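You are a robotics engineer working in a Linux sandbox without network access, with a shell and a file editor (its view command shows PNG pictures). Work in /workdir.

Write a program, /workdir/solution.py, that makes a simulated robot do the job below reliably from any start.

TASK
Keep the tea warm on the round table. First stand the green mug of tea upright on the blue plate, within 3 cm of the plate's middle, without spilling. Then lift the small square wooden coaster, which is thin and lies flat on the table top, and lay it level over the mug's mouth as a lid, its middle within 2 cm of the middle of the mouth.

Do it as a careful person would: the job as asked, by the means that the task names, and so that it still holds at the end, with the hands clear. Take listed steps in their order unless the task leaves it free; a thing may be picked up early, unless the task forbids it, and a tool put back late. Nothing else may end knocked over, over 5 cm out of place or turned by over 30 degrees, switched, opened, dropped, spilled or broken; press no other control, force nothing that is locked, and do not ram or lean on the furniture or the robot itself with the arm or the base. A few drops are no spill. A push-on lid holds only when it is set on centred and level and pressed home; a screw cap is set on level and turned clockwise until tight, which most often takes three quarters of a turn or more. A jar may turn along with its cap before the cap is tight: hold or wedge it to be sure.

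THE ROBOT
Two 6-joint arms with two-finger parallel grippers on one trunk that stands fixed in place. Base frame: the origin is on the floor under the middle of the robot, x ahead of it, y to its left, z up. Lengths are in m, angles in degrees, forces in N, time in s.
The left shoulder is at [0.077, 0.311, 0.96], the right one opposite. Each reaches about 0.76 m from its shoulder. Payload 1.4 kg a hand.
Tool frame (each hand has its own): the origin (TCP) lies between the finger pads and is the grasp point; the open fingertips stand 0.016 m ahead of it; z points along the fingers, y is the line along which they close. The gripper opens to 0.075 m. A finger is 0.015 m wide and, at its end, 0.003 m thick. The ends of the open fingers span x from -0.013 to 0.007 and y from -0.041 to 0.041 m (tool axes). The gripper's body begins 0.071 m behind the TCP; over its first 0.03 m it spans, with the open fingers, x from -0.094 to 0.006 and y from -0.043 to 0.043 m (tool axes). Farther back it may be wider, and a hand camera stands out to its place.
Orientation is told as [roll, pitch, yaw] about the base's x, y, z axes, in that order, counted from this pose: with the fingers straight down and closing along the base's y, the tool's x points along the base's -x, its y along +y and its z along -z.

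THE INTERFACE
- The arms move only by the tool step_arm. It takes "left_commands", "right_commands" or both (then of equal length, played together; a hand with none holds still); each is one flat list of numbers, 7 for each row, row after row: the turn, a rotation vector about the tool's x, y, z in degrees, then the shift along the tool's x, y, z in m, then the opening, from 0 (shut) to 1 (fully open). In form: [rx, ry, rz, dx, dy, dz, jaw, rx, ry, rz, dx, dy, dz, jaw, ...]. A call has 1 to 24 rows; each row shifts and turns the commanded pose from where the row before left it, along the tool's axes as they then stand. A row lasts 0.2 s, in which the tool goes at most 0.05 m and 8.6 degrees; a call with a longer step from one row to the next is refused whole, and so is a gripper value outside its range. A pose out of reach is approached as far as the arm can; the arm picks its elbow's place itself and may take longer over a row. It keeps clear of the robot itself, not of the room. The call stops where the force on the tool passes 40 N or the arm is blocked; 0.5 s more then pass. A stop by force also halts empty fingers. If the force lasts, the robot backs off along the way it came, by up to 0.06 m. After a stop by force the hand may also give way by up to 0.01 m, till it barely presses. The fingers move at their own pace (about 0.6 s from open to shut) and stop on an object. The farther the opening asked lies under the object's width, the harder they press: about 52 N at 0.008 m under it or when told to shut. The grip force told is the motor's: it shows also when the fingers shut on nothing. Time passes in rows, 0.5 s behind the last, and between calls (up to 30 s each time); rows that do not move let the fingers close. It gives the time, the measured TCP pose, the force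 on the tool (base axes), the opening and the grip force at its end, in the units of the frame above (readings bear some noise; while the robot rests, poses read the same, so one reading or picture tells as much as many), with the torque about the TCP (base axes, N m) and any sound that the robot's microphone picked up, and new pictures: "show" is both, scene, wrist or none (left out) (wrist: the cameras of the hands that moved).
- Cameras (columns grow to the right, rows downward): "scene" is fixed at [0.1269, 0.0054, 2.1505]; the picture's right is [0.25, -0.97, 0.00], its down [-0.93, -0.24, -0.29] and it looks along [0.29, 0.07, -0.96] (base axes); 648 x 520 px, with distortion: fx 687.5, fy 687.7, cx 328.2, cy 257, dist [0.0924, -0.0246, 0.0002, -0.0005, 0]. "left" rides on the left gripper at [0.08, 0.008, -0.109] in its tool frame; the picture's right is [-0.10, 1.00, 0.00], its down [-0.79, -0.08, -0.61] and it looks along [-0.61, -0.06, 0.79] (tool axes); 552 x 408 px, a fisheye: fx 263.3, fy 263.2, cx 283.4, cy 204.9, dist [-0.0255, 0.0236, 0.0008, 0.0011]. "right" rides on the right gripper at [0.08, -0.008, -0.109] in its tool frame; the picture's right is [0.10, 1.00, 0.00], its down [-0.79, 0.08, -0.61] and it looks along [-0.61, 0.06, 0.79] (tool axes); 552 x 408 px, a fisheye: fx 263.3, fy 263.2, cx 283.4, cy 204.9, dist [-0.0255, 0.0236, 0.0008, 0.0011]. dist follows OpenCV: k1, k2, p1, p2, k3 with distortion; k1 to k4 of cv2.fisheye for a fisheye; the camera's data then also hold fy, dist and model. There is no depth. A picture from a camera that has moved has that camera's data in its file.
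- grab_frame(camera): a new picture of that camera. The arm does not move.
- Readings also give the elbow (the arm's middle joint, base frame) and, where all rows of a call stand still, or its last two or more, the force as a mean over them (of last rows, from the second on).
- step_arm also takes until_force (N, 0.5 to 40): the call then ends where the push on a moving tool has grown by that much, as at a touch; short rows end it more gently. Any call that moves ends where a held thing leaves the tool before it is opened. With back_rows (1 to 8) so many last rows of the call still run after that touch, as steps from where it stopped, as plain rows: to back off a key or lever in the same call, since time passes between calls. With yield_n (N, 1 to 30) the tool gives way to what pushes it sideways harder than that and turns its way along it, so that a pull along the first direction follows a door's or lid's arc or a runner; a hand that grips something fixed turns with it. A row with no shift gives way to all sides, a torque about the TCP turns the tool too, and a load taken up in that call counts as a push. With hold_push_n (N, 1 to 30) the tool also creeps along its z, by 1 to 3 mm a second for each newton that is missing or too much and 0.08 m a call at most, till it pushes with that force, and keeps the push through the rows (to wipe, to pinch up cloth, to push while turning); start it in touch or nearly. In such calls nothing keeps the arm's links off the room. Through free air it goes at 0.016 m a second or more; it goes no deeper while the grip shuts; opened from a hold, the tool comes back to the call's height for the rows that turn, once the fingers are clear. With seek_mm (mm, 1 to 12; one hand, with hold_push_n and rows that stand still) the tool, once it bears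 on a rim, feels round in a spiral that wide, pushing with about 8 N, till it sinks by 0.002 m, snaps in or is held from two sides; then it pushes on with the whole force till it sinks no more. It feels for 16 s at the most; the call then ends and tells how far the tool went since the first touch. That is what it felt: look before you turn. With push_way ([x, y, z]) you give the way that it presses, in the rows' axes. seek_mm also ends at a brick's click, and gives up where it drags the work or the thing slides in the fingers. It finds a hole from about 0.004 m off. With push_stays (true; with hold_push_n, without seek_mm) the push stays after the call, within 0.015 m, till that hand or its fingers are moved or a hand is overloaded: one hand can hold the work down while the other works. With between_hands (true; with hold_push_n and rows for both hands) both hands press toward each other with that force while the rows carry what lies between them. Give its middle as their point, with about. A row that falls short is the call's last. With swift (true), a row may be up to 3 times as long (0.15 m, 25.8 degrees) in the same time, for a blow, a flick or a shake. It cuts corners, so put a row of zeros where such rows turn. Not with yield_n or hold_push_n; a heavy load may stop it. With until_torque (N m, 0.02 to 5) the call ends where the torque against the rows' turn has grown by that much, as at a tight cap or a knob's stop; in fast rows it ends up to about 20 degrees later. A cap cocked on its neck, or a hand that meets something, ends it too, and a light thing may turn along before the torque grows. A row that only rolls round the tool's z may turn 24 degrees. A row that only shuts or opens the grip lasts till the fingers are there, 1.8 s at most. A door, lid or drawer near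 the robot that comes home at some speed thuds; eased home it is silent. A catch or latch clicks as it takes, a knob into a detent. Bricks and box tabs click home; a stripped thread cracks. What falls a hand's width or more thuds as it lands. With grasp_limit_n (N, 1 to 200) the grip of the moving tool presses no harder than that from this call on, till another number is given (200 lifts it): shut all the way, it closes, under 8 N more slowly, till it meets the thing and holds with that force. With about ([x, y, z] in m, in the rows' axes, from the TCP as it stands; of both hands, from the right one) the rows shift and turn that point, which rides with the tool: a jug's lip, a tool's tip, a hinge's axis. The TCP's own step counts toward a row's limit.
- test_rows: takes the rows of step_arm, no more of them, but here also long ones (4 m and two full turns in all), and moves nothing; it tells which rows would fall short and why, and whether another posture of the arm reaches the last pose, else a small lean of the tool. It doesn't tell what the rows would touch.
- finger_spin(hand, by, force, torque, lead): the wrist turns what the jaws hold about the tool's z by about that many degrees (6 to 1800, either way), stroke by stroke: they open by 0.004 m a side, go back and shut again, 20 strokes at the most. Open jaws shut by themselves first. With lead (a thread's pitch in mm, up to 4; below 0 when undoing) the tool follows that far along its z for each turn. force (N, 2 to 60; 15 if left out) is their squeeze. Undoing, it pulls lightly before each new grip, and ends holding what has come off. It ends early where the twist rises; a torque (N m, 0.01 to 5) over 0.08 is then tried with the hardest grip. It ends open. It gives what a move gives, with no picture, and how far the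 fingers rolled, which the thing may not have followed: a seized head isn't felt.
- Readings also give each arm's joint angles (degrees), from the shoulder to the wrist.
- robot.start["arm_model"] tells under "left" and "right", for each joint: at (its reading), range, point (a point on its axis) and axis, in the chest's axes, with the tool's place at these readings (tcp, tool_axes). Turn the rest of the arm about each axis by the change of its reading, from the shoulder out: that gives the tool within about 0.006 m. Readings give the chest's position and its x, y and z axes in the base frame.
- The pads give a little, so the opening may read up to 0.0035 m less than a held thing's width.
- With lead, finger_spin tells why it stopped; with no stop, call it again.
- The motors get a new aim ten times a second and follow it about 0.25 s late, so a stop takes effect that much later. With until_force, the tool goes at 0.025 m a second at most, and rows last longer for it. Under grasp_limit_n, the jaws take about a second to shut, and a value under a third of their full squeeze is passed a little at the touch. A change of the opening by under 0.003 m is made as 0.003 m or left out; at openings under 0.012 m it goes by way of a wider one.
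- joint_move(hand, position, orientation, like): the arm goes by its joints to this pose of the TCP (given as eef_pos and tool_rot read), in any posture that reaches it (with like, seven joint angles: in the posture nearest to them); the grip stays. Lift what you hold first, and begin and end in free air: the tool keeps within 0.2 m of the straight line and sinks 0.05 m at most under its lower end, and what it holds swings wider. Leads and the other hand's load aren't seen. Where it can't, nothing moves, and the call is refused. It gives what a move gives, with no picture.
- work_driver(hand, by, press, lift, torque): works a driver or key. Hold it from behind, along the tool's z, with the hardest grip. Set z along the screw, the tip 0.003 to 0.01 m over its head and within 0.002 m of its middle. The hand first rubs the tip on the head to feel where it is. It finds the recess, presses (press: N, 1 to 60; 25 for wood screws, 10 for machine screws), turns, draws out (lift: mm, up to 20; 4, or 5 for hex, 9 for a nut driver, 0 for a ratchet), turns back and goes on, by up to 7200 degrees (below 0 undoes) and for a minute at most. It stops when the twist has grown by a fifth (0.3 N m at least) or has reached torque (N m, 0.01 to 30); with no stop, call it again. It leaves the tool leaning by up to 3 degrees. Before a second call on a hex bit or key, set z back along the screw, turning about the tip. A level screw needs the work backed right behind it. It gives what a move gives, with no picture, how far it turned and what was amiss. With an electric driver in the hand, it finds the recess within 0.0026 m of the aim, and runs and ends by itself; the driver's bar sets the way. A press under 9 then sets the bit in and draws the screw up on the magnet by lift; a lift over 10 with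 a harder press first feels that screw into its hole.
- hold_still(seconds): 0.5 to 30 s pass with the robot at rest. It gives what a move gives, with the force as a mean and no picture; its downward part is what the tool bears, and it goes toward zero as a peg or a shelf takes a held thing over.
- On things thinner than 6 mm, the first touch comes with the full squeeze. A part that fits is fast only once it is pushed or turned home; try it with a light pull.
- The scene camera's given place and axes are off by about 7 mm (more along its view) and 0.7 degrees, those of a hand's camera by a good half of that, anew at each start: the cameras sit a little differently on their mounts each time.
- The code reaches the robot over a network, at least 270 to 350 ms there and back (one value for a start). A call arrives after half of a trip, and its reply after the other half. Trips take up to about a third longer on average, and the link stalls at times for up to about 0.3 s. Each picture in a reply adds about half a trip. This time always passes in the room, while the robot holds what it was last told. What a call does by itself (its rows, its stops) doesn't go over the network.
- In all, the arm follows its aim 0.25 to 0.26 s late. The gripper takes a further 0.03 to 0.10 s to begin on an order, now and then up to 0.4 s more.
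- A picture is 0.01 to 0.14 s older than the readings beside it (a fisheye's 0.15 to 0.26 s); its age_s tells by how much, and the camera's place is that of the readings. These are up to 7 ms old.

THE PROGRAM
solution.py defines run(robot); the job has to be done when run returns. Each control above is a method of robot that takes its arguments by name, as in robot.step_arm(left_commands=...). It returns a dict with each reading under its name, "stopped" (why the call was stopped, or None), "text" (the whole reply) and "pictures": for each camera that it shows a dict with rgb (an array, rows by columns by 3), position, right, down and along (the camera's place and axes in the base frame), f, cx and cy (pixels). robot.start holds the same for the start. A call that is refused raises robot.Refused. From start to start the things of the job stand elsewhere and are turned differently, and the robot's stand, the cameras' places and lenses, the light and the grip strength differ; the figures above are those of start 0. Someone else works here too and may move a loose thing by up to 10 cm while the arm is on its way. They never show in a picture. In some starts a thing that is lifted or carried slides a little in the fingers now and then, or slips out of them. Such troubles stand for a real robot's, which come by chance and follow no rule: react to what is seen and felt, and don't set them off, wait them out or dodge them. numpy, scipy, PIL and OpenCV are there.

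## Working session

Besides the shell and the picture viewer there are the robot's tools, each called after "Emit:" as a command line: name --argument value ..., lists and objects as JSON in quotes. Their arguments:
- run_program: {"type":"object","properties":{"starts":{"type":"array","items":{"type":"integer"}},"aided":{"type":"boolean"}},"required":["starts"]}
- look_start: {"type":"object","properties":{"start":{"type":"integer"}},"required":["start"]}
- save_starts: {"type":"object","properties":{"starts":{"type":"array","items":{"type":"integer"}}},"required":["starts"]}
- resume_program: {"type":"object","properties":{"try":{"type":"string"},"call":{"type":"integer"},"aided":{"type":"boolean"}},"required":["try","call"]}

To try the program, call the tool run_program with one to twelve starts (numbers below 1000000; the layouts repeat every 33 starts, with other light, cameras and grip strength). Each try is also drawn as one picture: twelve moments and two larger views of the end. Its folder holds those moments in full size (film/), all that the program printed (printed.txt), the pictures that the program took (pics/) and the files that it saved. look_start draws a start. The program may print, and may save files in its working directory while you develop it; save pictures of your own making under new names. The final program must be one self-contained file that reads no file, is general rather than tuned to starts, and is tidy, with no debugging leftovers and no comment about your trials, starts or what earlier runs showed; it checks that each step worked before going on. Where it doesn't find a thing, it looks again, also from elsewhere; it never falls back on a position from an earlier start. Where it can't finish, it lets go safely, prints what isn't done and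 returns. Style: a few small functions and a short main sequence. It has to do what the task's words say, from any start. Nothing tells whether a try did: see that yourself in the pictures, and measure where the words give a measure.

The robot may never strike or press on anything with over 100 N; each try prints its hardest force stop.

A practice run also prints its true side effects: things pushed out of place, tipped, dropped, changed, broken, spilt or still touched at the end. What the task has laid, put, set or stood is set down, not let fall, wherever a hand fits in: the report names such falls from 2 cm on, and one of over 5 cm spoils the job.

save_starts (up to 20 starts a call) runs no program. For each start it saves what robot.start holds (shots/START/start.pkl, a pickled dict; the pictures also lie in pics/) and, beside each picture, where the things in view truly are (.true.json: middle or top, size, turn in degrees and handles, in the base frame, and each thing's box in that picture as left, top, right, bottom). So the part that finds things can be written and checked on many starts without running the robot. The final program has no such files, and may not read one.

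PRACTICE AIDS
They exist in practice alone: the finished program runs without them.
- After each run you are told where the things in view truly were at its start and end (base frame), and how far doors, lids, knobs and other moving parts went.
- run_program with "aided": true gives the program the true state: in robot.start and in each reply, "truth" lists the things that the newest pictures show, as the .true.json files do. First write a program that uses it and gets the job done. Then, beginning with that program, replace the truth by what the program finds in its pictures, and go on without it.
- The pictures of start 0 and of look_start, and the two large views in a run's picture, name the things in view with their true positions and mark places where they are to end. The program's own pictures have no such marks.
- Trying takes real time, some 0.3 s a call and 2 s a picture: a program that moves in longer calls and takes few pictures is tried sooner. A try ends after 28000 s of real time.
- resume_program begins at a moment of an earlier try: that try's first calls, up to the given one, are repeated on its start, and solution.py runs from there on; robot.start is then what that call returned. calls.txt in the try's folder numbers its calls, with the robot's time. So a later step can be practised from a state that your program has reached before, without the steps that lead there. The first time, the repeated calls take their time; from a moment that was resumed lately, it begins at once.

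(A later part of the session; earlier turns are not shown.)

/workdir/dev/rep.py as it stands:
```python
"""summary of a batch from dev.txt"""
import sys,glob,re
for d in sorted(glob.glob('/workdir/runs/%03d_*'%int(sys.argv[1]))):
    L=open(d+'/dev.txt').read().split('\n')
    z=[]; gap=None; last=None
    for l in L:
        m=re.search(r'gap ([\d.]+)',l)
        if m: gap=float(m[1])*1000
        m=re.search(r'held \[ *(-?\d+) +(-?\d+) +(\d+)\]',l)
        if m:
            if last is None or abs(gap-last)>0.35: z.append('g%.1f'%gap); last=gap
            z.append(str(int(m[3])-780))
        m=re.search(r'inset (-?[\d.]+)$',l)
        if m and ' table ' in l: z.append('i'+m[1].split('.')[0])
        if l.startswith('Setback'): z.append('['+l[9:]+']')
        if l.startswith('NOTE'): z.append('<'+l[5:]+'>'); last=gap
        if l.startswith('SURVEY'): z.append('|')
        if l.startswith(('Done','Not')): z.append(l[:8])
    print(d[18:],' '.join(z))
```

```bash
cd /workdir; python3 dev/rep.py 39; n=$(grep -n -m1 "coaster isn't found" runs/039_start260/dev.txt | cut -d: -f1); head -$n runs/039_start260/dev.txt | tail -42 | sed 's/trim \[[^]]*\]//; s/|t[0-9][^|]*|/|/' | cut -c1-250
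```

```text
start238 | <dip 58 gap 0.0078> 10 11 19 9 | <press dip 60> i70 i37 i32 i26 | g4.4 58 g4.8 146 126 110 100 | Done: th
start260 | <dip 57 gap 0.0071> 8 9 11 9 1 | <dip 53 gap 0.0071> 8 [the mug has left the fingers] | <lean [587  24 780] [0. 0.] 100/118 102/118 19/118 19/117 true tilt 0> <dip 51 gap 0.0067> 33 10 9 9 9 9 10 | <lean [567  19 780] [0. 0.] 93/124 93/125 32/124 29/124 true tilt 0> <dip 52 gap 0.0078> 17 21 22 g7.1 12 10 17 9 10 10 9 | <press dip 60> i98 i85 i84 | <press dip 60> i40 i28 | g4.6 46 119 107 109 118 124 101 102 103 102 104 98 | [the coaster isn't found] | [the coaster isn't found] | [the coaster isn't found] | [the coaster isn't found] | [the coaster isn't found] | [the coaster isn't found] | [the coaster isn't found] Not done
185 t327 r move/drive/drive [ 471 -381  794] miss [-5  2 -5] F [-1.8, 0.1, 2.8] gap 0.0400   q [-34.6  50.2  44.2  20.4  51.5  69.2]
186 t328 r move/drive/drive [ 472 -382  795] miss [-3  1 -4] F [-2.5, 1.1, 2.4] gap 0.0400   q [-34.6  50.2  43.9  20.4  51.4  69.2]
187 t330 r move/drive/drive [ 507 -365  780] miss [-5  4 -8] F [-4.6, 1.0, 4.1] gap 0.0400   q [-29.1  55.4  37.7  18.9  46.3  72.7]
188 t331 r move/drive/drive [ 510 -368  784] miss [-2  2 -3] F [0.0, 0.4, -3.0] gap 0.0400   q [-29.2  55.1  37.2  18.9  46.4  73.1]
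189 t332 r move/drive/drive [ 511 -368  787] miss [-1  1  0] F [0.0, 0.3, -2.7] gap 0.0400   q [-29.2  54.6  37.2  19.   46.4  72.9]
190 t334 r pinch/pinch/open [ 518 -371  807] miss [ 6 -1 20] F [0.5, 0.4, 1.7] gap 0.0046   q [-29.4  53.3  36.6  16.4  47.7  74.5]
191 t335 r pinch/pinch/relax [ 509 -372  807] miss [-8 -1  0] F [4.0, -0.7, -2.2] gap 0.0046   q [-30.2  52.5  38.2  16.3  48.6  73.6]
192 t336 r move/drive/drive [ 509 -371  807] miss [-8  0  0] F [0.7, -0.2, 2.7] gap 0.0046   q [-30.1  52.6  38.3  16.2  48.6  73.6]
193 t338 r move/drive/drive [ 501 -367  825] miss [-16   4 -17] F [1.3, -0.2, -4.0] gap 0.0046   q [-30.   44.8  41.4  25.6  48.2  71.6]
194 t340 r move/drive/drive [ 546 -355  846] miss [ -8   3 -11] F [-1.9, 0.5, -2.1] gap 0.0046   q [-25.1  44.6  34.   29.6  43.7  74.1]
   look 195_right table err [  3   4 -13] [-0.1  2.9  1. ] chg [ 1 -7 -2] miss [ -7  -4 -13] [-1.4  2.6  0.9] t62/76 p13/13 m0/0|c37/43|c36/43 held [ 584 -316  826] tilt [13.5  7.9] grip [29 -2 55] 
197 t345 r travel/drive/drive [ 631 -179  902] miss [-11   4 -28] F [-7.6, 0.5, 3.1] gap 0.0046   q [-5.3 62.4 -7.7 36.7 63.1 90. ]
   look 198_right mug err [ 12   6 -13] [-0.7  2.3 -0.7] chg [9 1 0] miss [ -2   5 -28] [-0.7  3.4 -1.8] t38/59 p63/65 m90/130|c30/34|c31/34 held [ 645 -121  899] tilt [3.3 0.8] grip [26 -3 50] 
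200 t349 r move/drive/drive [ 631 -178  888] miss [-11   4 -22] F [-4.7, -0.7, 3.6] gap 0.0046   q [-5.5 64.6 -7.5 32.9 65.5 91.3]
   look 201_right mug err [ 12   8 -11] [-0.6  2.3 -0.4] chg [0 2 2] miss [-11   5 -21] [-0.   3.2  0.5] t52/53 p70/68 m53/83|c30/34|c29/34 held [ 634 -119  887] tilt [3.1 0.2] grip [26 -3 51] 
203 t352 r move/drive/drive [ 632 -178  894] miss [ -8   4 -17] F [-1.3, 1.6, -3.1] gap 0.0046   q [-5.7 64.4 -7.6 32.2 65.2 91.9]
   look 204_right mug err [ 12   8 -13] [-0.6  2.6 -0.2] chg [ 0  0 -2] miss [ -9   4 -19] [0.1 3.  0.6] t52/52 p68/69 m53/85|c30/33|c30/33 held [ 635 -121  889] tilt [2.9 0. ] grip [26 -3 50] 
206 t355 r move/drive/drive [ 635 -179  901] miss [-5  3 -9] F [-5.3, 0.7, 0.8] gap 0.0046   q [-5.7 63.6 -8.  32.3 64.7 91.6]
   look 207_right mug err [ 12   8 -13] [-0.6  2.5 -0.3] chg [0 0 0] miss [-5  2 -9] [-0.1  1.5  0.1] t40/50 p64/66 m51/89|c30/34|c30/34 held [ 639 -122  898] tilt [1.4 0.2] grip [26 -3 50] 
209 t358 r move/drive/drive [ 639 -181  906] miss [-3  1 -5] F [1.2, 0.4, -0.4] gap 0.0046   q [-6.  64.  -9.5 32.2 65.3 92.2]
   look 210_right mug err [ 12   8 -12] [-0.5  2.3 -0.8] chg [0 0 1] miss [-3  1 -4] [ 0.2  0.7 -0.4] t24/35 p62/63 m78/129|c28/34|c28/34 held [ 642 -124  904] tilt [ 0.6 -0.1] grip [26 -3 50] 
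212 t362 r move/drive/drive [ 636 -180  884] miss [-4  1 -9] F [-6.6, 0.7, 3.7] gap 0.0046   q [-6.  67.1 -9.8 30.1 65.1 92.4]
   look 213_right mug err [ 12   8 -12] [-0.6  2.4 -0.4] chg [0 0 0] miss [-4  1 -9] [0.2 1.6 0.4] t46/47 p61/64 m48/59|c29/33|c29/33 held [ 640 -124  881] tilt [ 1.5 -0.1] grip [26 -3 50] 
215 t365 r move/drive/drive [ 637 -180  886] miss [-4  1 -6] F [-1.9, 1.1, -0.8] gap 0.0046   q [-5.9 66.7 -9.6 30.1 64.9 91.9]
   look 216_right mug err [ 13   7 -14] [-0.6  2.4 -0.3] chg [ 0  0 -2] miss [-3  1 -8] [-0.   1.   0.2] t45/45 p60/63 m49/59|c30/34|c30/34 held [ 641 -124  882] tilt [0.9 0.2] grip [26 -3 50] 
218 t368 r move/drive/drive [ 637 -181  885] miss [-4  1 -8] F [-3.4, 0.3, -0.4] gap 0.0046   q [-5.9 66.7 -9.6 30.1 65.  92.2]
   look 219_right mug err [ 13   7 -13] [-0.6  2.4 -0.2] chg [0 0 1] miss [-3  0 -7] [ 0.1  1.2 -0. ] t45/45 p60/63 m51/60|c30/34|c30/34 held [ 641 -124  883] tilt [1.2 0. ] grip [26 -3 50] 
221 t371 r move/drive/drive [ 638 -181  884] miss [-4  0 -8] F [-2.2, 0.4, -0.6] gap 0.0046   q [-5.9 66.6 -9.7 31.  65.  91.6]
   look 222_right mug err [ 13   7 -13] [-0.6  2.5 -0.4] chg [0 0 0] miss [-3  1 -8] [-0.   1.5 -0.1] t45/46 p60/63 m48/59|c30/34|c30/34 held [ 641 -124  882] tilt [1.4 0.1] grip [26 -3 50] 
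224 t374 r move/drive/drive [ 638 -181  886] miss [-3  1 -7] F [0.1, 0.6, 1.0] gap 0.0046   q [-5.9 66.7 -9.8 30.3 65.  92.1]
   look 225_right mug err [ 12   7 -13] [-0.6  2.5 -0.4] chg [0 0 1] miss [-4  0 -6] [ 0.1  1.1 -0.2] t45/45 p60/63 m66/72|c30/34|c30/34 held [ 641 -124  884] tilt [1.1 0.1] grip [26 -3 50] 
227 t378 r move/drive/drive [ 636 -181  879] miss [-2  0  3] F [0.9, -0.3, 2.4] gap 0.0046   q [-5.8 67.9 -9.8 28.1 64.9 92.2]
   look 228_right mug err [ 13   7 -11] [-0.5  2.3 -0.3] chg [1 0 1] miss [-1  0  4] [ 0.  -0.9 -0. ] t44/46 p60/63 m47/57|c30/33|c30/33 held [ 641 -125  878] tilt [0.2 0. ] grip [26 -3 50] 
230 t382 r set_down/let_go/relax [ 633 -179  879] miss [-4  2 -2] F [6.7, -0.9, 2.9] gap 0.0046   q [-5.7 67.3 -7.5 25.6 63.9 92.3]
231 t384 r set_down/let_go/open [ 626 -178  866] miss [-11   3 -15] F [0.5, 0.0, 1.3] gap 0.0396   q [-5.7 67.3 -5.7 27.7 64.6 91.7]
232 t386 r move/drive/drive [ 592 -228  858] miss [-14   4 -23] F [4.4, -0.8, -4.2] gap 0.0396   q [-12.1  64.5   2.8  23.9  71.4  91. ]
233 t391 r travel/drive/drive [ 330 -428 1027] miss [ 0  2 -3] F [-1.8, 2.5, -1.6] gap 0.0396   q [-35.9  -6.1   8.1 159.9  25.8 -52.2]
   look 235_left table err [-7 10  0] [-2.5  2.4  2.3] chg [-1 -4  7] miss [ 1 -3 10] [-2.8 -0.3 -0.6] t138/247 p27/30 m26/42 c9/14|t138/248 p28/29 m26/43 c7/14  
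   look 236_right table err [-3 14 -6] [2.2 2.  2.4] chg [-16   6   5] miss [-16   8   2] [2.4 2.9 3.1] t164/254 p37/37 m10/10 c0/0|t166/253 p37/37 m9/10 c0/0  
SURVEY {'table': ([1056, -65, 780], 0), 'plate': ([650, -117, 780], 0), 'mug': ([643, -116, 786], -129), 'coaster': ([641, -125, 878], 47)} inset 169 m13/27 p56/70 m13/27 c15/38 t138/247 p27/30 m26/42 c9/14 t138/248 p28/29 m26/43 c7/14 c0/6 t164/254 
TRUTH {'green mug': ([0.638, -0.136, 0.832], -128.0, 0), 'waffle plate': ([0.653, -0.124, 0.786], -73.0, None), 'wooden coaster': ([0.637, -0.15, 0.881], 33.0, 0)}
Setback: the coaster isn't found
```

View /workdir/runs/039_start260/film.png

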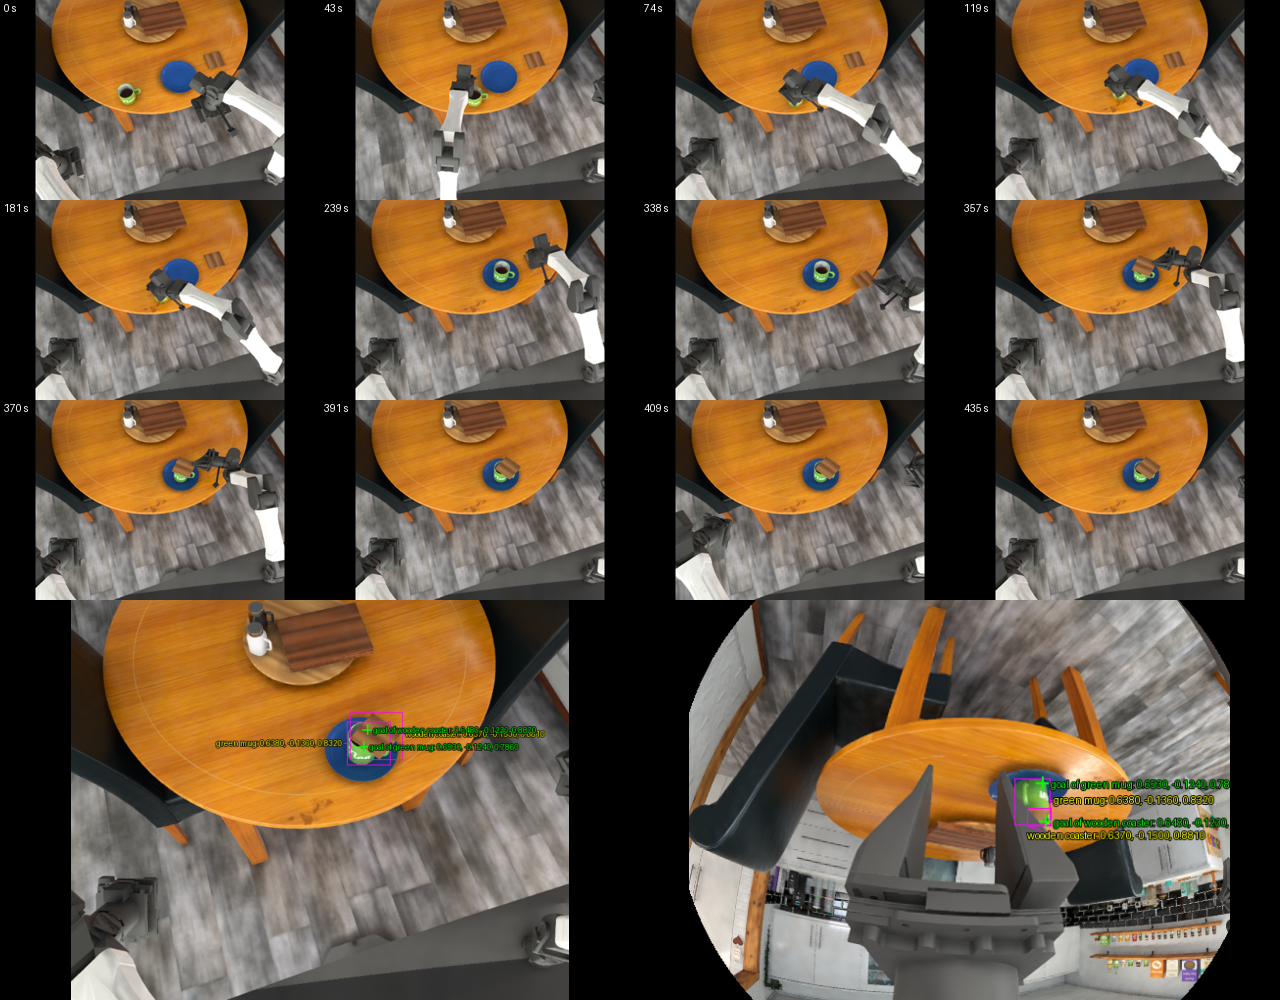

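```bash
cd /workdir; ls; wc -l src/*.py; cat build.sh; md5sum solution.py old/final_b.py
```

```text
__pycache__
build.sh
dev
old
pics
runs
shots
solution.py
src
start0
  101 src/a_head.py
  228 src/b_vision.py
  193 src/c_hand.py
  175 src/d_scene.py
  195 src/e_plan.py
  268 src/f_steps.py
 1160 total
#!/bin/bash
cd /workdir; cat src/[a-z]_*.py > solution.py; [ "$1" = final ] || cat dev/hooks.py >> solution.py; python3 -m py_compile solution.py && wc -l solution.py
7ba8ccc17aecce4fd6c960ba5b5d1a56  solution.py
24180919b933778d8fc74b9b00fc4eb8  old/final_b.py
```

```bash
cd /workdir; cat src/a_head.py src/c_hand.py
```

```text
"""Stand the mug of tea on the plate, then lay the coaster on it as a lid.

Both things are wider than the gripper opens. The mug is pinched by its wall, above the tea.
The coaster is slid part way over the table's edge and pinched by its faces.
The arms' readings are only rough, so every approach is steered by fitting the outlines of the
things to the pictures. Units are m, rad and N; a thing's origin is the middle of its underside.
"""
from contextlib import suppress

import cv2
import numpy as np
from scipy.spatial.transform import Rotation

X, Y, Z = np.eye(3)
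DEG = np.pi / 180

TABLE_TOP, TABLE_RADIUS, TABLE_SLAB, INLAY_RADIUS = 0.78, 0.589, 0.03, 0.502
TRAY_RADIUS, TRAY_HEIGHT = 0.21, 0.16
PLATE_RADIUS, PLATE_RIM, PLATE_FLOOR = 0.0997, 0.0195, 0.006
MUG_RADIUS, MUG_FOOT, MOUTH_RADIUS, MUG_HEIGHT, TEA_LEVEL, MUG_WEIGHT = 0.04, 0.038, 0.036, 0.092, 0.049, 3.6
HANDLE = np.array([[54, 0, 72], [64, 0, 72], [70, 0, 62], [70, 0, 48], [66, 0, 36], [56, 0, 28]]) / 1000
COASTER_HALF, COASTER_THICK = 0.0475, 0.0055
OPEN_FINGER = np.array([[-47.2, 37.5, -45], [-27.8, 37.5, -15], [-5.2, 37.5, 16], [7, 38.5, 18], [7, 41.9, 2],
                        [7, 44.3, -12], [7, 49.6, -25], [7, 55.1, -38], [7, 60.1, -50]]) / 1000


class Setback(Exception):
    """A step did not work out; the hands withdraw and the job goes on from a new look."""


# ---------------------------------------------------------------- geometry

class Pose:
    """A position p and a rotation matrix R, or a whole array of them."""

    def __init__(self, p, R=np.eye(3)):
        shape = np.broadcast_shapes(np.shape(p)[:-1], np.shape(R)[:-2])
        self.p, self.R = np.broadcast_to(p, (*shape, 3)), np.broadcast_to(R, (*shape, 3, 3))

    def __getitem__(self, index):
        return Pose(self.p[index], self.R[index])

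    def __add__(self, shift):
        return Pose(self.p + shift, self.R)

    def __matmul__(self, inner):
        return Pose(self.place(inner.p), self.R @ inner.R)

    def place(self, points):
        return self.p + np.einsum('...ij,...j->...i', self.R, points)

    def each(self):
        """With a further axis, to be paired with each of a list of points or poses."""
        return Pose(self.p[..., None, :], self.R[..., None, :, :])

    def inverse(self):
        return Pose(-np.einsum('...ji,...j->...i', self.R, self.p), np.swapaxes(self.R, -1, -2))


def vector(*parts):
    return np.stack(np.broadcast_arrays(*parts), -1)


def turn(axis, angle=1.0):
    rotvec = np.multiply.outer(angle, axis)
    return Rotation.from_rotvec(rotvec.reshape(-1, 3)).as_matrix().reshape(*rotvec.shape, 3)


def rotvec(R):
    return Rotation.from_matrix(np.array(R)).as_rotvec()


def attitude(heading, dip, roll=0.0):
    """Tool axes for fingers that point this way; with no roll the camera hangs under them."""
    return turn(Z, heading) @ turn(Y, dip + np.pi / 2) @ turn(Z, roll)


def level(angle):
    return vector(np.cos(angle), np.sin(angle), 0)


def bearing(offset):
    return np.arctan2(offset[..., 1], offset[..., 0])


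def span(offset):
    return np.hypot(offset[..., 0], offset[..., 1])


def circle(radius, count):
    return radius * level(np.arange(count) * 2 * np.pi / count)


def ramp(value, zero, one):
    return np.clip((value - zero) / (one - zero), 0, 1)


def peak(scores):
    return np.unravel_index(np.argmax(scores), np.shape(scores))


# ---------------------------------------------------------------- the arms

LINKS = (((0, 0, 0), Z), ((0.02, 0, 0), Y), ((0, 0, 0.264), Y),
         ((0.245, 0, 0.06), Y), ((0, 0, 0.074), -X), ((0, 0, 0), Z))
WRIST_TO_TCP = np.array([0.044, 0, 0.1663])
LOW, HIGH = np.array([[-140, -88, -88, 2, -88, -118], [140, 118, 85, 178, 88, 118]]) * DEG
STIFFNESS, FRICTION = np.array([80, 80, 62, 11, 10, 10]), np.array([0.15, 0.85, 0.42, 0.32, 0.25, 0.2]) * DEG
DROOP, WRIST_SPARE = np.array([[0, 0.3, 0, 0.2, 0, 0], [0, 0, 0, 5, 0, 0]]) * DEG
FULL_OPENING, GRIP_OPENING = 0.075, 0.04
FINGER_END, FINGER_WIDTH = np.array([0.007, 0, 0.017]), 0.017


def finger(sign, opening):
    """Corners of a finger in tool axes: four at its tip, then four at its root."""
    return np.array([[x, sign * (opening / 2 + y), z]
                     for z, back, thick in ((0.017, -0.01, 0.003), (-0.062, -0.078, 0.028))
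                     for x in (0.007, back) for y in (0, thick)])


def hull(opening):
    """Balls that stand for the hand: middles in tool axes, radii, and the gap that each should keep."""
    fingers = np.array([finger(sign, opening) for sign in (1, -1)])
    tips, roots = fingers[:, 1:4:2].reshape(-1, 3), fingers[:, 5::2].reshape(-1, 3)
    rows = [[*corner, 0, 0.007 + 0.013 * part] for part in (0, 0.25, 0.6, 1) for corner in tips + (roots - tips) * part]
    rows += [[x, y, -0.086, 0.015, 0.02] for x in (-0.08, -0.008) for y in (-0.03, 0.03)]
    rows += [[-0.044, 0, z, 0.04, 0.02] for z in (-0.12, -0.17)] + [[0.08, 0, -0.115, 0.025, 0.02]]
    rows = np.array(rows)
    return rows[:, :3], rows[:, 3], rows[:, 4]


class Hand:
    """One arm. Its goals are true poses; error is how these differ from what the motors read."""

    def __init__(self, robot, side):
        self.robot, self.side, self.reply = robot, side, robot.start
        self.outward = 1 if side == 'left' else -1
        self.base = np.array(robot.start['chest position']) + [0.06, 0.3 * self.outward, 0]
        self.mount = self.reading.inverse() @ View(robot.start['pictures'][side]).pose
        self.error = Pose(np.zeros(3))
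        self.aim, self.trim = self.joints(self.reading)[0], np.zeros(6)
        self.goal, self.opening, self.load = self.reading, FULL_OPENING, 0.0
        self.held = self.grip = self.taken_at = self.taken_gap = self.way_out = None

    @property
    def reading(self):
        turned = Rotation.from_euler('xyz', self.reply[self.side + '_tool_rot'], degrees=True).as_matrix()
        return Pose(np.array(self.reply[self.side + '_eef_pos']), turned @ np.diag([-1, 1, -1]))

    @property
    def pose(self):
        return self.true(self.reading)

    @property
    def gap(self):
        return self.reply[self.side + '_opening']

    @property
    def firm(self):
        """The gap between the fingers changes as the mug's curved wall swings in them or slides out."""
        return self.held != 'mug' or abs(self.gap - self.taken_gap) < 0.0015

    @property
    def weight(self):
        return MUG_WEIGHT if self.held == 'mug' else 0.0

    def true(self, reading):
        return Pose(reading.p + self.error.p, self.error.R @ reading.R)

    def as_read(self, pose):
        return Pose(pose.p - self.error.p, self.error.R.T @ pose.R)

    def forward(self, q):
        pose = Pose(self.base)
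        for (offset, axis), angle in zip(LINKS, np.moveaxis(q, -1, 0)):
            pose = pose @ Pose(offset, turn(axis, angle))
        return pose @ Pose(WRIST_TO_TCP)

    def joints(self, pose):
        """The joint angles for a pose as it is read, and how much farther the arm could stretch."""
        wrist = pose.place(-WRIST_TO_TCP) - self.base
        azimuth = bearing(wrist)
        axes = turn(Z, -azimuth) @ pose.R
        dip, yaw = np.arctan2(-axes[..., 2, 2], axes[..., 0, 2]), np.arcsin(np.clip(axes[..., 1, 2], -1, 1))
        roll = np.arctan2(axes[..., 1, 0], axes[..., 1, 1])
        out, up = span(wrist) - 0.02 - 0.074 * np.cos(dip), wrist[..., 2] + 0.074 * np.sin(dip)
        upper, fore, kink = 0.264, np.hypot(0.245, 0.06), np.arctan2(0.06, 0.245)
        chord, slope = np.hypot(out, up), np.arctan2(up, out)
        first, second = (np.arccos(np.clip((a * a + chord ** 2 - b * b) / (2 * a * chord), -1, 1))
                         for a, b in ((upper, fore), (fore, upper)))
        shoulder, forearm = np.pi / 2 - slope - first, second - slope + kink
        return vector(azimuth, shoulder, forearm - shoulder, np.pi / 2 + dip - forearm, yaw, roll), upper + fore - chord

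    def ease(self, poses):
        """How far these poses are from the arm's limits: 1 is ample, 0 is at a limit."""
        slack, poses = self.joints(self.as_read(poses))[1], poses + -self.error.p * [1, 1, 0]
        q, wrist = self.joints(poses)[0], poses.place(-WRIST_TO_TCP)
        off_trunk = np.maximum(wrist[..., 0] - 0.24, abs(wrist[..., 1]) - 0.32)
        off_limits = np.minimum(q - WRIST_SPARE - LOW, HIGH - q).min(-1)
        return np.min([slack / 0.015, off_trunk / 0.025, off_limits / (10 * DEG)], axis=0)

    def wanted(self, goal):
        return self.joints(self.as_read(goal))[0]

    def bracing(self, q):
        """What the soft joints have to be aimed beyond q to bear the load, or to press if it is below 0."""
        point = self.grip.p if self.held else FINGER_END
        heights = self.forward(q + 1e-4 * np.vstack([np.zeros(6), np.eye(6)])).place(point)[:, 2]
        return self.load * (heights[1:] - heights[0]) / 1e-4 / STIFFNESS

    def play(self, aims=(), pace=0.03, rest=0, show='none'):
        """Go through these joint angles, at most pace far in a row, then stand still for some rows."""
        rows = []
        for aim in np.clip(np.reshape(aims, (-1, 6)), LOW + 2 * DEG, HIGH - 2 * DEG):
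            count = 1
            while True:
                path = self.forward(np.linspace(self.aim, aim, count + 1))
                steps = path[:-1].inverse() @ path[1:]
                turns = rotvec(steps.R) / DEG
                excess = np.linalg.norm([steps.p, turns / 200], axis=-1).max() / pace
                if excess <= 1:
                    break
                count = int(count * excess) + 1
            rows += np.hstack([turns, steps.p]).tolist()
            self.aim = aim
        rows = [row + [self.opening / FULL_OPENING] for row in rows + [[0.0] * 6] * rest]
        for first in range(0, len(rows), 24):
            self.reply = self.robot.step_arm(**{self.side + '_commands': sum(rows[first:first + 24], [])}, show=show)
            halt = self.reply['stopped'] or 'out of reach' in self.reply['text'] and 'a pose is out of reach'
            if halt:
                self.aim_anew()
            if self.held and self.gap < 0.001:
                lost, self.held, self.load = self.held, None, 0.0
                raise Setback(f'the {lost} has left the fingers')
            if halt:
                raise Setback(halt)

    def aim_anew(self):
        """After a halt the commanded pose is not known: set it to the pose that is read."""
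        self.aim, self.goal, self.trim = self.joints(self.reading)[0], self.pose, np.zeros(6)
        place, turned, like = (self.reply[self.side + key] for key in ('_eef_pos', '_tool_rot', '_joint angles'))
        with suppress(self.robot.Refused):
            self.reply = self.robot.joint_move(hand=self.side, position=place, orientation=turned, like=like)

    def drive(self, goals, pace, learn=True):
        """Go through poses, aiming the soft joints beyond them by what friction and load will take.

        In free air the hand can learn what the joints still fall short by, and make up for it in the next move.
        """
        wanted = self.wanted(goals)
        sense = np.clip(np.diff(wanted, axis=0, prepend=self.joints(self.reading)[0][None]) / (0.3 * DEG), -1, 1)
        self.goal = goals[-1]
        self.play(wanted + sense * FRICTION - DROOP + self.trim + [self.bracing(q) for q in wanted], pace)
        if learn:
            self.trim = np.clip(self.trim + 0.4 * (wanted[-1] - self.joints(self.reading)[0]), -3 * DEG, 3 * DEG)

    def move(self, goal, pace=0.03, learn=True):
        """Go straight to a pose."""
        step = self.goal.inverse() @ goal
        parts = np.linspace(0, 1, int(np.linalg.norm(step.p) / 0.03) + 2)[1:]
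        self.drive(self.goal @ Pose(np.outer(parts, step.p), turn(rotvec(step.R), parts)), pace, learn)

    def bear(self, load):
        """Take up or give off a load where the hand is."""
        self.load = load
        self.move(self.goal, 0.01, learn=False)

    def relax(self):
        """Take the strain out of the joints, so that the hand doesn't spring away when it comes free."""
        self.load, self.trim, self.goal = 0.0, np.zeros(6), self.pose
        self.play([self.joints(self.reading)[0]], 0.01)

    def open(self, opening):
        self.opening = opening
        self.play(rest=4)

    def picture(self):
        self.play(rest=2, show='wrist')
        return View(self.reply['pictures'][self.side])

    def view(self):
        """A picture placed where the hand is thought to be, the gripper left out."""
        view = self.picture()
        view.pose = self.pose @ self.mount
        housing = np.array([[x, y, z] for x in (-0.094, 0.008) for y in (-0.046, 0.046) for z in (-0.13, -0.062)])
        for corners in (housing, finger(1, self.gap), finger(-1, self.gap)):
            view.clear *= 1 - view.cover(self.pose.place(corners))
        return view

    def seen_at(self, camera):
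        true, reading = camera @ self.mount.inverse(), self.reading
        self.error = Pose(true.p - reading.p, true.R @ reading.R.T)
```

```bash
cd /workdir; cat src/f_steps.py
```

```text
# ---------------------------------------------------------------- the steps

LOOKOUTS = ((0.33, 0.43, 1.03, 20, 58), (0.38, 0.37, 1.08, 35, 55), (0.30, 0.47, 0.99, 35, 55))
PRESS = 5.0


def station(hand, x, y, z, heading, dip):
    """A pose on the hand's own side, the fingers turned inward and down by so many degrees."""
    return Pose(vector(x, y * hand.outward, z), attitude(-heading * hand.outward * DEG, dip * DEG))


def aback(pose, up=Z):
    """The way to withdraw from a pose: half upward, half back along the fingers."""
    return up - pose.R[:, 2]


def travel(scene, hand, goal):
    """Swing to a pose, as high over the things as they call for."""
    middles, radii, _ = hull(hand.opening)
    if hand.held:
        corners = hand.grip.place(body(hand.held)[0])
        middles, radii = np.vstack([middles, corners]), np.r_[radii, np.zeros(len(corners))]
    swing = hand.true(hand.forward(np.linspace(hand.wanted(hand.pose), hand.wanted(goal), 5)))
    for height in np.arange(TABLE_TOP, TABLE_TOP + 0.26, 0.02):
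        stops = swing + np.outer(np.maximum(height - swing.p[:, 2], 0), Z)
        q = np.clip(hand.wanted(stops), LOW, HIGH)
        path = hand.true(hand.forward(np.linspace(q[:-1], q[1:], 10)))
        if (scene.room(path.each().place(middles)) - radii).min() > 0.04:
            break
    hand.trim, hand.load = np.zeros(6), hand.weight
    hand.drive(Pose(np.array([*stops.p, goal.p]), np.array([*stops.R, goal.R])), 0.04, learn=False)


def calibrate(scene, hand):
    """Find how the camera sits on the hand, from the open fingers seen against the table."""
    travel(scene, hand, station(hand, 0.46, 0.22, 1.0, 15, 76))
    view = hand.picture()
    view.pose = hand.mount
    doubts = {'fingers': doubt(), 'camera': doubt(0.004, 0.004, 0.25, 0.25)}
    poses, support = fit(view, {'fingers': Pose(np.zeros(3))}, doubts, NEAR)
    if shows(support['fingers']):
        hand.mount = poses['camera']


def approach(scene, hand, goal, anchor, tolerance, pace=0.02):
    """Bring the hand, or what it holds, toward a pose and tell the miss; with an anchor, look after each move."""
    for moves_left in range(5, -1, -1):
        rest = goal.inverse() @ (hand.pose @ hand.grip if hand.held else hand.pose)
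        miss = max(np.linalg.norm(rest.p), 0.1 * np.linalg.norm(rotvec(rest.R)))
        if miss < tolerance or not moves_left or not hand.firm:
            return miss
        hand.move(goal @ hand.grip.inverse() if hand.held else goal, pace)
        if anchor:
            scene.look(hand, anchor)


def steer(scene, hand, goal, anchor, tolerance, pace=0.02):
    """Approach a pose that has to be reached."""
    miss = approach(scene, hand, goal, anchor, tolerance, pace)
    if miss > 2 * tolerance:
        raise Setback(f'the {hand.side} hand stays {miss * 1000:.0f} mm off its goal')


def pinch(hand, name, grip, thickest):
    """Shut the fingers, make sure that the thing is between them, and take its weight."""
    hand.open(0)
    if not 0.001 < hand.gap < thickest:
        raise Setback(f'the fingers have missed the {name}')
    hand.relax()
    hand.held, hand.grip, hand.taken_at, hand.taken_gap = name, grip, hand.reading, hand.gap
    hand.bear(hand.weight)


def lower(hand, drop):
    """Go down gently until the held thing rests."""
    hand.move(hand.pose + -Z * (drop + (0 if hand.load else 0.004)), 0.006, learn=False)
    if hand.load:
        hand.bear(0.0)
    hand.way_out = 0.035 * aback(hand.pose) if hand.held == 'mug' else -0.06 * hand.pose.R[:, 2]


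def let_go(hand):
    """Open the fingers, unless they are shut on nothing, and leave by the way out."""
    hand.held = None
    hand.relax()
    if hand.gap > 0.001:
        hand.open(GRIP_OPENING)
    way_out, hand.way_out = hand.way_out, None
    hand.move(hand.goal + way_out, 0.015, learn=False)


def set_down(scene, hand, height, anchor):
    """Lower the held thing till it is seen to rest at this height or sinks no more, and let go."""
    def air():
        thing = scene[hand.held]
        return thing.p[2] - height - (MUG_FOOT * span(thing.R[:, 2]) if hand.held == 'mug' else 0)

    for _ in range(3):
        drop = air()
        lower(hand, drop)
        scene.look(hand, anchor)
        if not 0.005 < air() < drop - 0.002:
            break
    let_go(hand)


def put_back(scene):
    """Return the held thing to where it was taken."""
    hand = scene.carrier
    place = hand.true(hand.taken_at)
    travel(scene, hand, place + 0.035 * aback(place))
    hand.move(place + Z * 0.012, 0.01)
    lower(hand, hand.pose.p[2] - place.p[2])
    let_go(hand)


def take_mug(scene):
    """Go over the mug, plan again with what the hand sees from there, and pinch the mug's wall."""
    hand, grasp = plan_mug(scene, scene.hands)
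    hand.opening = GRIP_OPENING
    travel(scene, hand, grasp + 0.06 * aback(grasp))
    if span(scene['mug'].p - scene['plate'].p) < BESIDE_PLATE:
        scene.find_lean(hand)
    scene.look(hand, 'mug')
    hand, grasp = plan_mug(scene, [hand])
    way_up = aback(grasp, scene['mug'].R[:, 2])
    travel(scene, hand, grasp + 0.045 * way_up)
    scene.look(hand, 'mug')
    hand.way_out = 0.035 * way_up
    steer(scene, hand, grasp + 0.028 * way_up, 'mug', 0.007)
    steer(scene, hand, grasp, 'mug', 0.004)
    pinch(hand, 'mug', grasp.inverse() @ scene['mug'], 0.02)
    return hand


def move_mug(scene):
    """Carry the mug, with halts to check on it. If it slides or strays, set it down to be taken anew."""
    hand = scene.carrier or take_mug(scene)
    hand.load = hand.weight
    for leg in plan_carry(scene, hand.pose @ hand.grip, plan_mug_place(scene, hand)):
        if hand.firm:
            hand.drive(leg @ hand.grip.inverse(), 0.023)
        scene.look(hand, 'plate')
        if approach(scene, hand, leg[-1], 'plate', 0.006) > 0.015 or not hand.firm:
            break
    on_plate = span(scene['mug'].p - scene['plate'].p) < PLATE_RADIUS
    set_down(scene, hand, TABLE_TOP + PLATE_FLOOR * on_plate, 'plate')


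def draw(scene, hand, goal):
    """Draw the pressed coaster to the goal in ever shorter strokes; the fingertip must stay over the table."""
    for _ in range(12):
        tip, rest = hand.pose.place(FINGER_END), goal - scene['coaster'].p
        if span(rest) < 0.012 and abs(scene.inset(scene['coaster'].p) - scene.inset(goal)) < 0.003:
            return
        stroke = rest * min(0.8, 0.06 / span(rest))
        if abs(scene['coaster'].inverse().place(tip)).max() > COASTER_HALF or scene.inset(tip + stroke) < 0.01:
            raise Setback("the coaster doesn't follow the finger")
        hand.move(hand.goal + stroke, 0.012, learn=False)
        scene.things['coaster'] += (hand.pose.place(FINGER_END) - tip) * [1, 1, 0]
        scene.look(hand, 'table', loose='coaster')


def slide_coaster(scene):
    """Press on the coaster with a fingertip and draw it toward the table's edge, and part way over it."""
    edge = plan_edge(scene)
    hand, touch, goal = plan_press(scene, scene.hands, edge)
    hand.opening = 0
    travel(scene, hand, touch + 0.055 * aback(touch))
    scene.look(hand, 'coaster')
    hand, touch, goal = plan_press(scene, [hand], edge)
    hand.way_out = 0.035 * aback(touch)
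    steer(scene, hand, touch + 0.014 * aback(touch), 'coaster', 0.006)
    hand.move(touch, 0.01, learn=False)
    hand.bear(-PRESS)
    draw(scene, hand, goal)
    let_go(hand)


def take_coaster(scene):
    """Pinch the corner that overhangs, lift the coaster and bring it in over the table."""
    hand, grasp, grip = plan_pinch(scene)
    back = -0.04 * grasp.R[:, 2]
    hand.opening = GRIP_OPENING
    travel(scene, hand, grasp + back + Z * 0.1)
    scene.look(hand, 'coaster')
    hand.way_out = back
    steer(scene, hand, grasp + back + Z * 0.05, 'coaster', 0.006)
    steer(scene, hand, grasp + back + Z * 0.002, None, 0.005)
    steer(scene, hand, grasp + Z * 0.002, None, 0.003, 0.01)
    pinch(hand, 'coaster', grip, 0.012)
    hand.move(hand.goal + Z * 0.035, 0.01)
    hand.move(hand.goal + (Z * 0.015 - back * [1, 1, 0]), 0.015)
    scene.look(hand, 'table')
    return hand


def lay_lid(scene):
    """Bring the coaster over the mug, centre it by what is seen from there, and lay it on the rim."""
    hand = scene.carrier or take_coaster(scene)
    poses, comfort = lid_poses(scene, hand, hand.grip)
    rest = poses[peak(comfort)]
    travel(scene, hand, rest + Z * 0.05)
    scene.look(hand, 'mug')
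    goal = rest @ hand.grip + (scene['mug'].p - rest.place(lid_grip(hand.grip).p)) * [1, 1, 0]
    steer(scene, hand, goal + Z * 0.03, 'mug', 0.008)
    steer(scene, hand, goal + Z * CLEARANCE, 'mug', 0.004)
    set_down(scene, hand, goal.p[2], 'mug')


def withdraw(scene, setbacks=0):
    """Take empty hands out of the view. If that doesn't help, they go elsewhere and a full one goes back."""
    for hand in scene.hands:
        goal = station(hand, *LOOKOUTS[setbacks // 2 % len(LOOKOUTS)])
        if hand.held:
            goal = hand.true(hand.taken_at + 0.035 * aback(hand.taken_at)) if setbacks > 1 else hand.goal
        elif hand.way_out is not None:
            let_go(hand)
        if np.linalg.norm(goal.p - hand.goal.p) > 0.001:
            travel(scene, hand, goal)


def next_step(scene):
    """What is to be done next, or None when the job is done."""
    if not scene.plated:
        if scene.lidded:
            raise Setback('the mug has its lid on but stands off the middle of the plate')
        return put_back if scene.held == 'coaster' else move_mug
    if scene.lidded and span(scene['coaster'].p - scene['mug'].p) < 0.017:
        return None
    if scene.held or plan_pinch(scene):
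        return lay_lid
    if scene.lidded:
        raise Setback("the lid lies off the middle and can't be taken again")
    return slide_coaster


def give_up(scene):
    """Put down what is held, take the hands clear and tell what is missing."""
    if scene.held:
        with suppress(Setback, scene.robot.Refused):
            put_back(scene)
    with suppress(Setback, scene.robot.Refused):
        withdraw(scene)
    print('Not done:', 'the lid on the mug.' if scene.plated else 'the mug on the plate, and the lid on the mug.')


def run(robot):
    scene, setbacks = Scene(robot), 0
    for hand in scene.hands:
        with suppress(Setback, robot.Refused):
            calibrate(scene, hand)
    for _ in range(24):
        if setbacks > 6:
            break
        try:
            withdraw(scene, setbacks)
            scene.survey()
            step = put_back if scene.held and setbacks > 2 else next_step(scene)
            if step is None:
                print('Done: the mug stands on the plate with the coaster on it as a lid.')
                return
            step(scene)
            setbacks = 0
        except (Setback, robot.Refused) as trouble:
            setbacks += 1
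            print('Setback:', trouble)
    give_up(scene)
```

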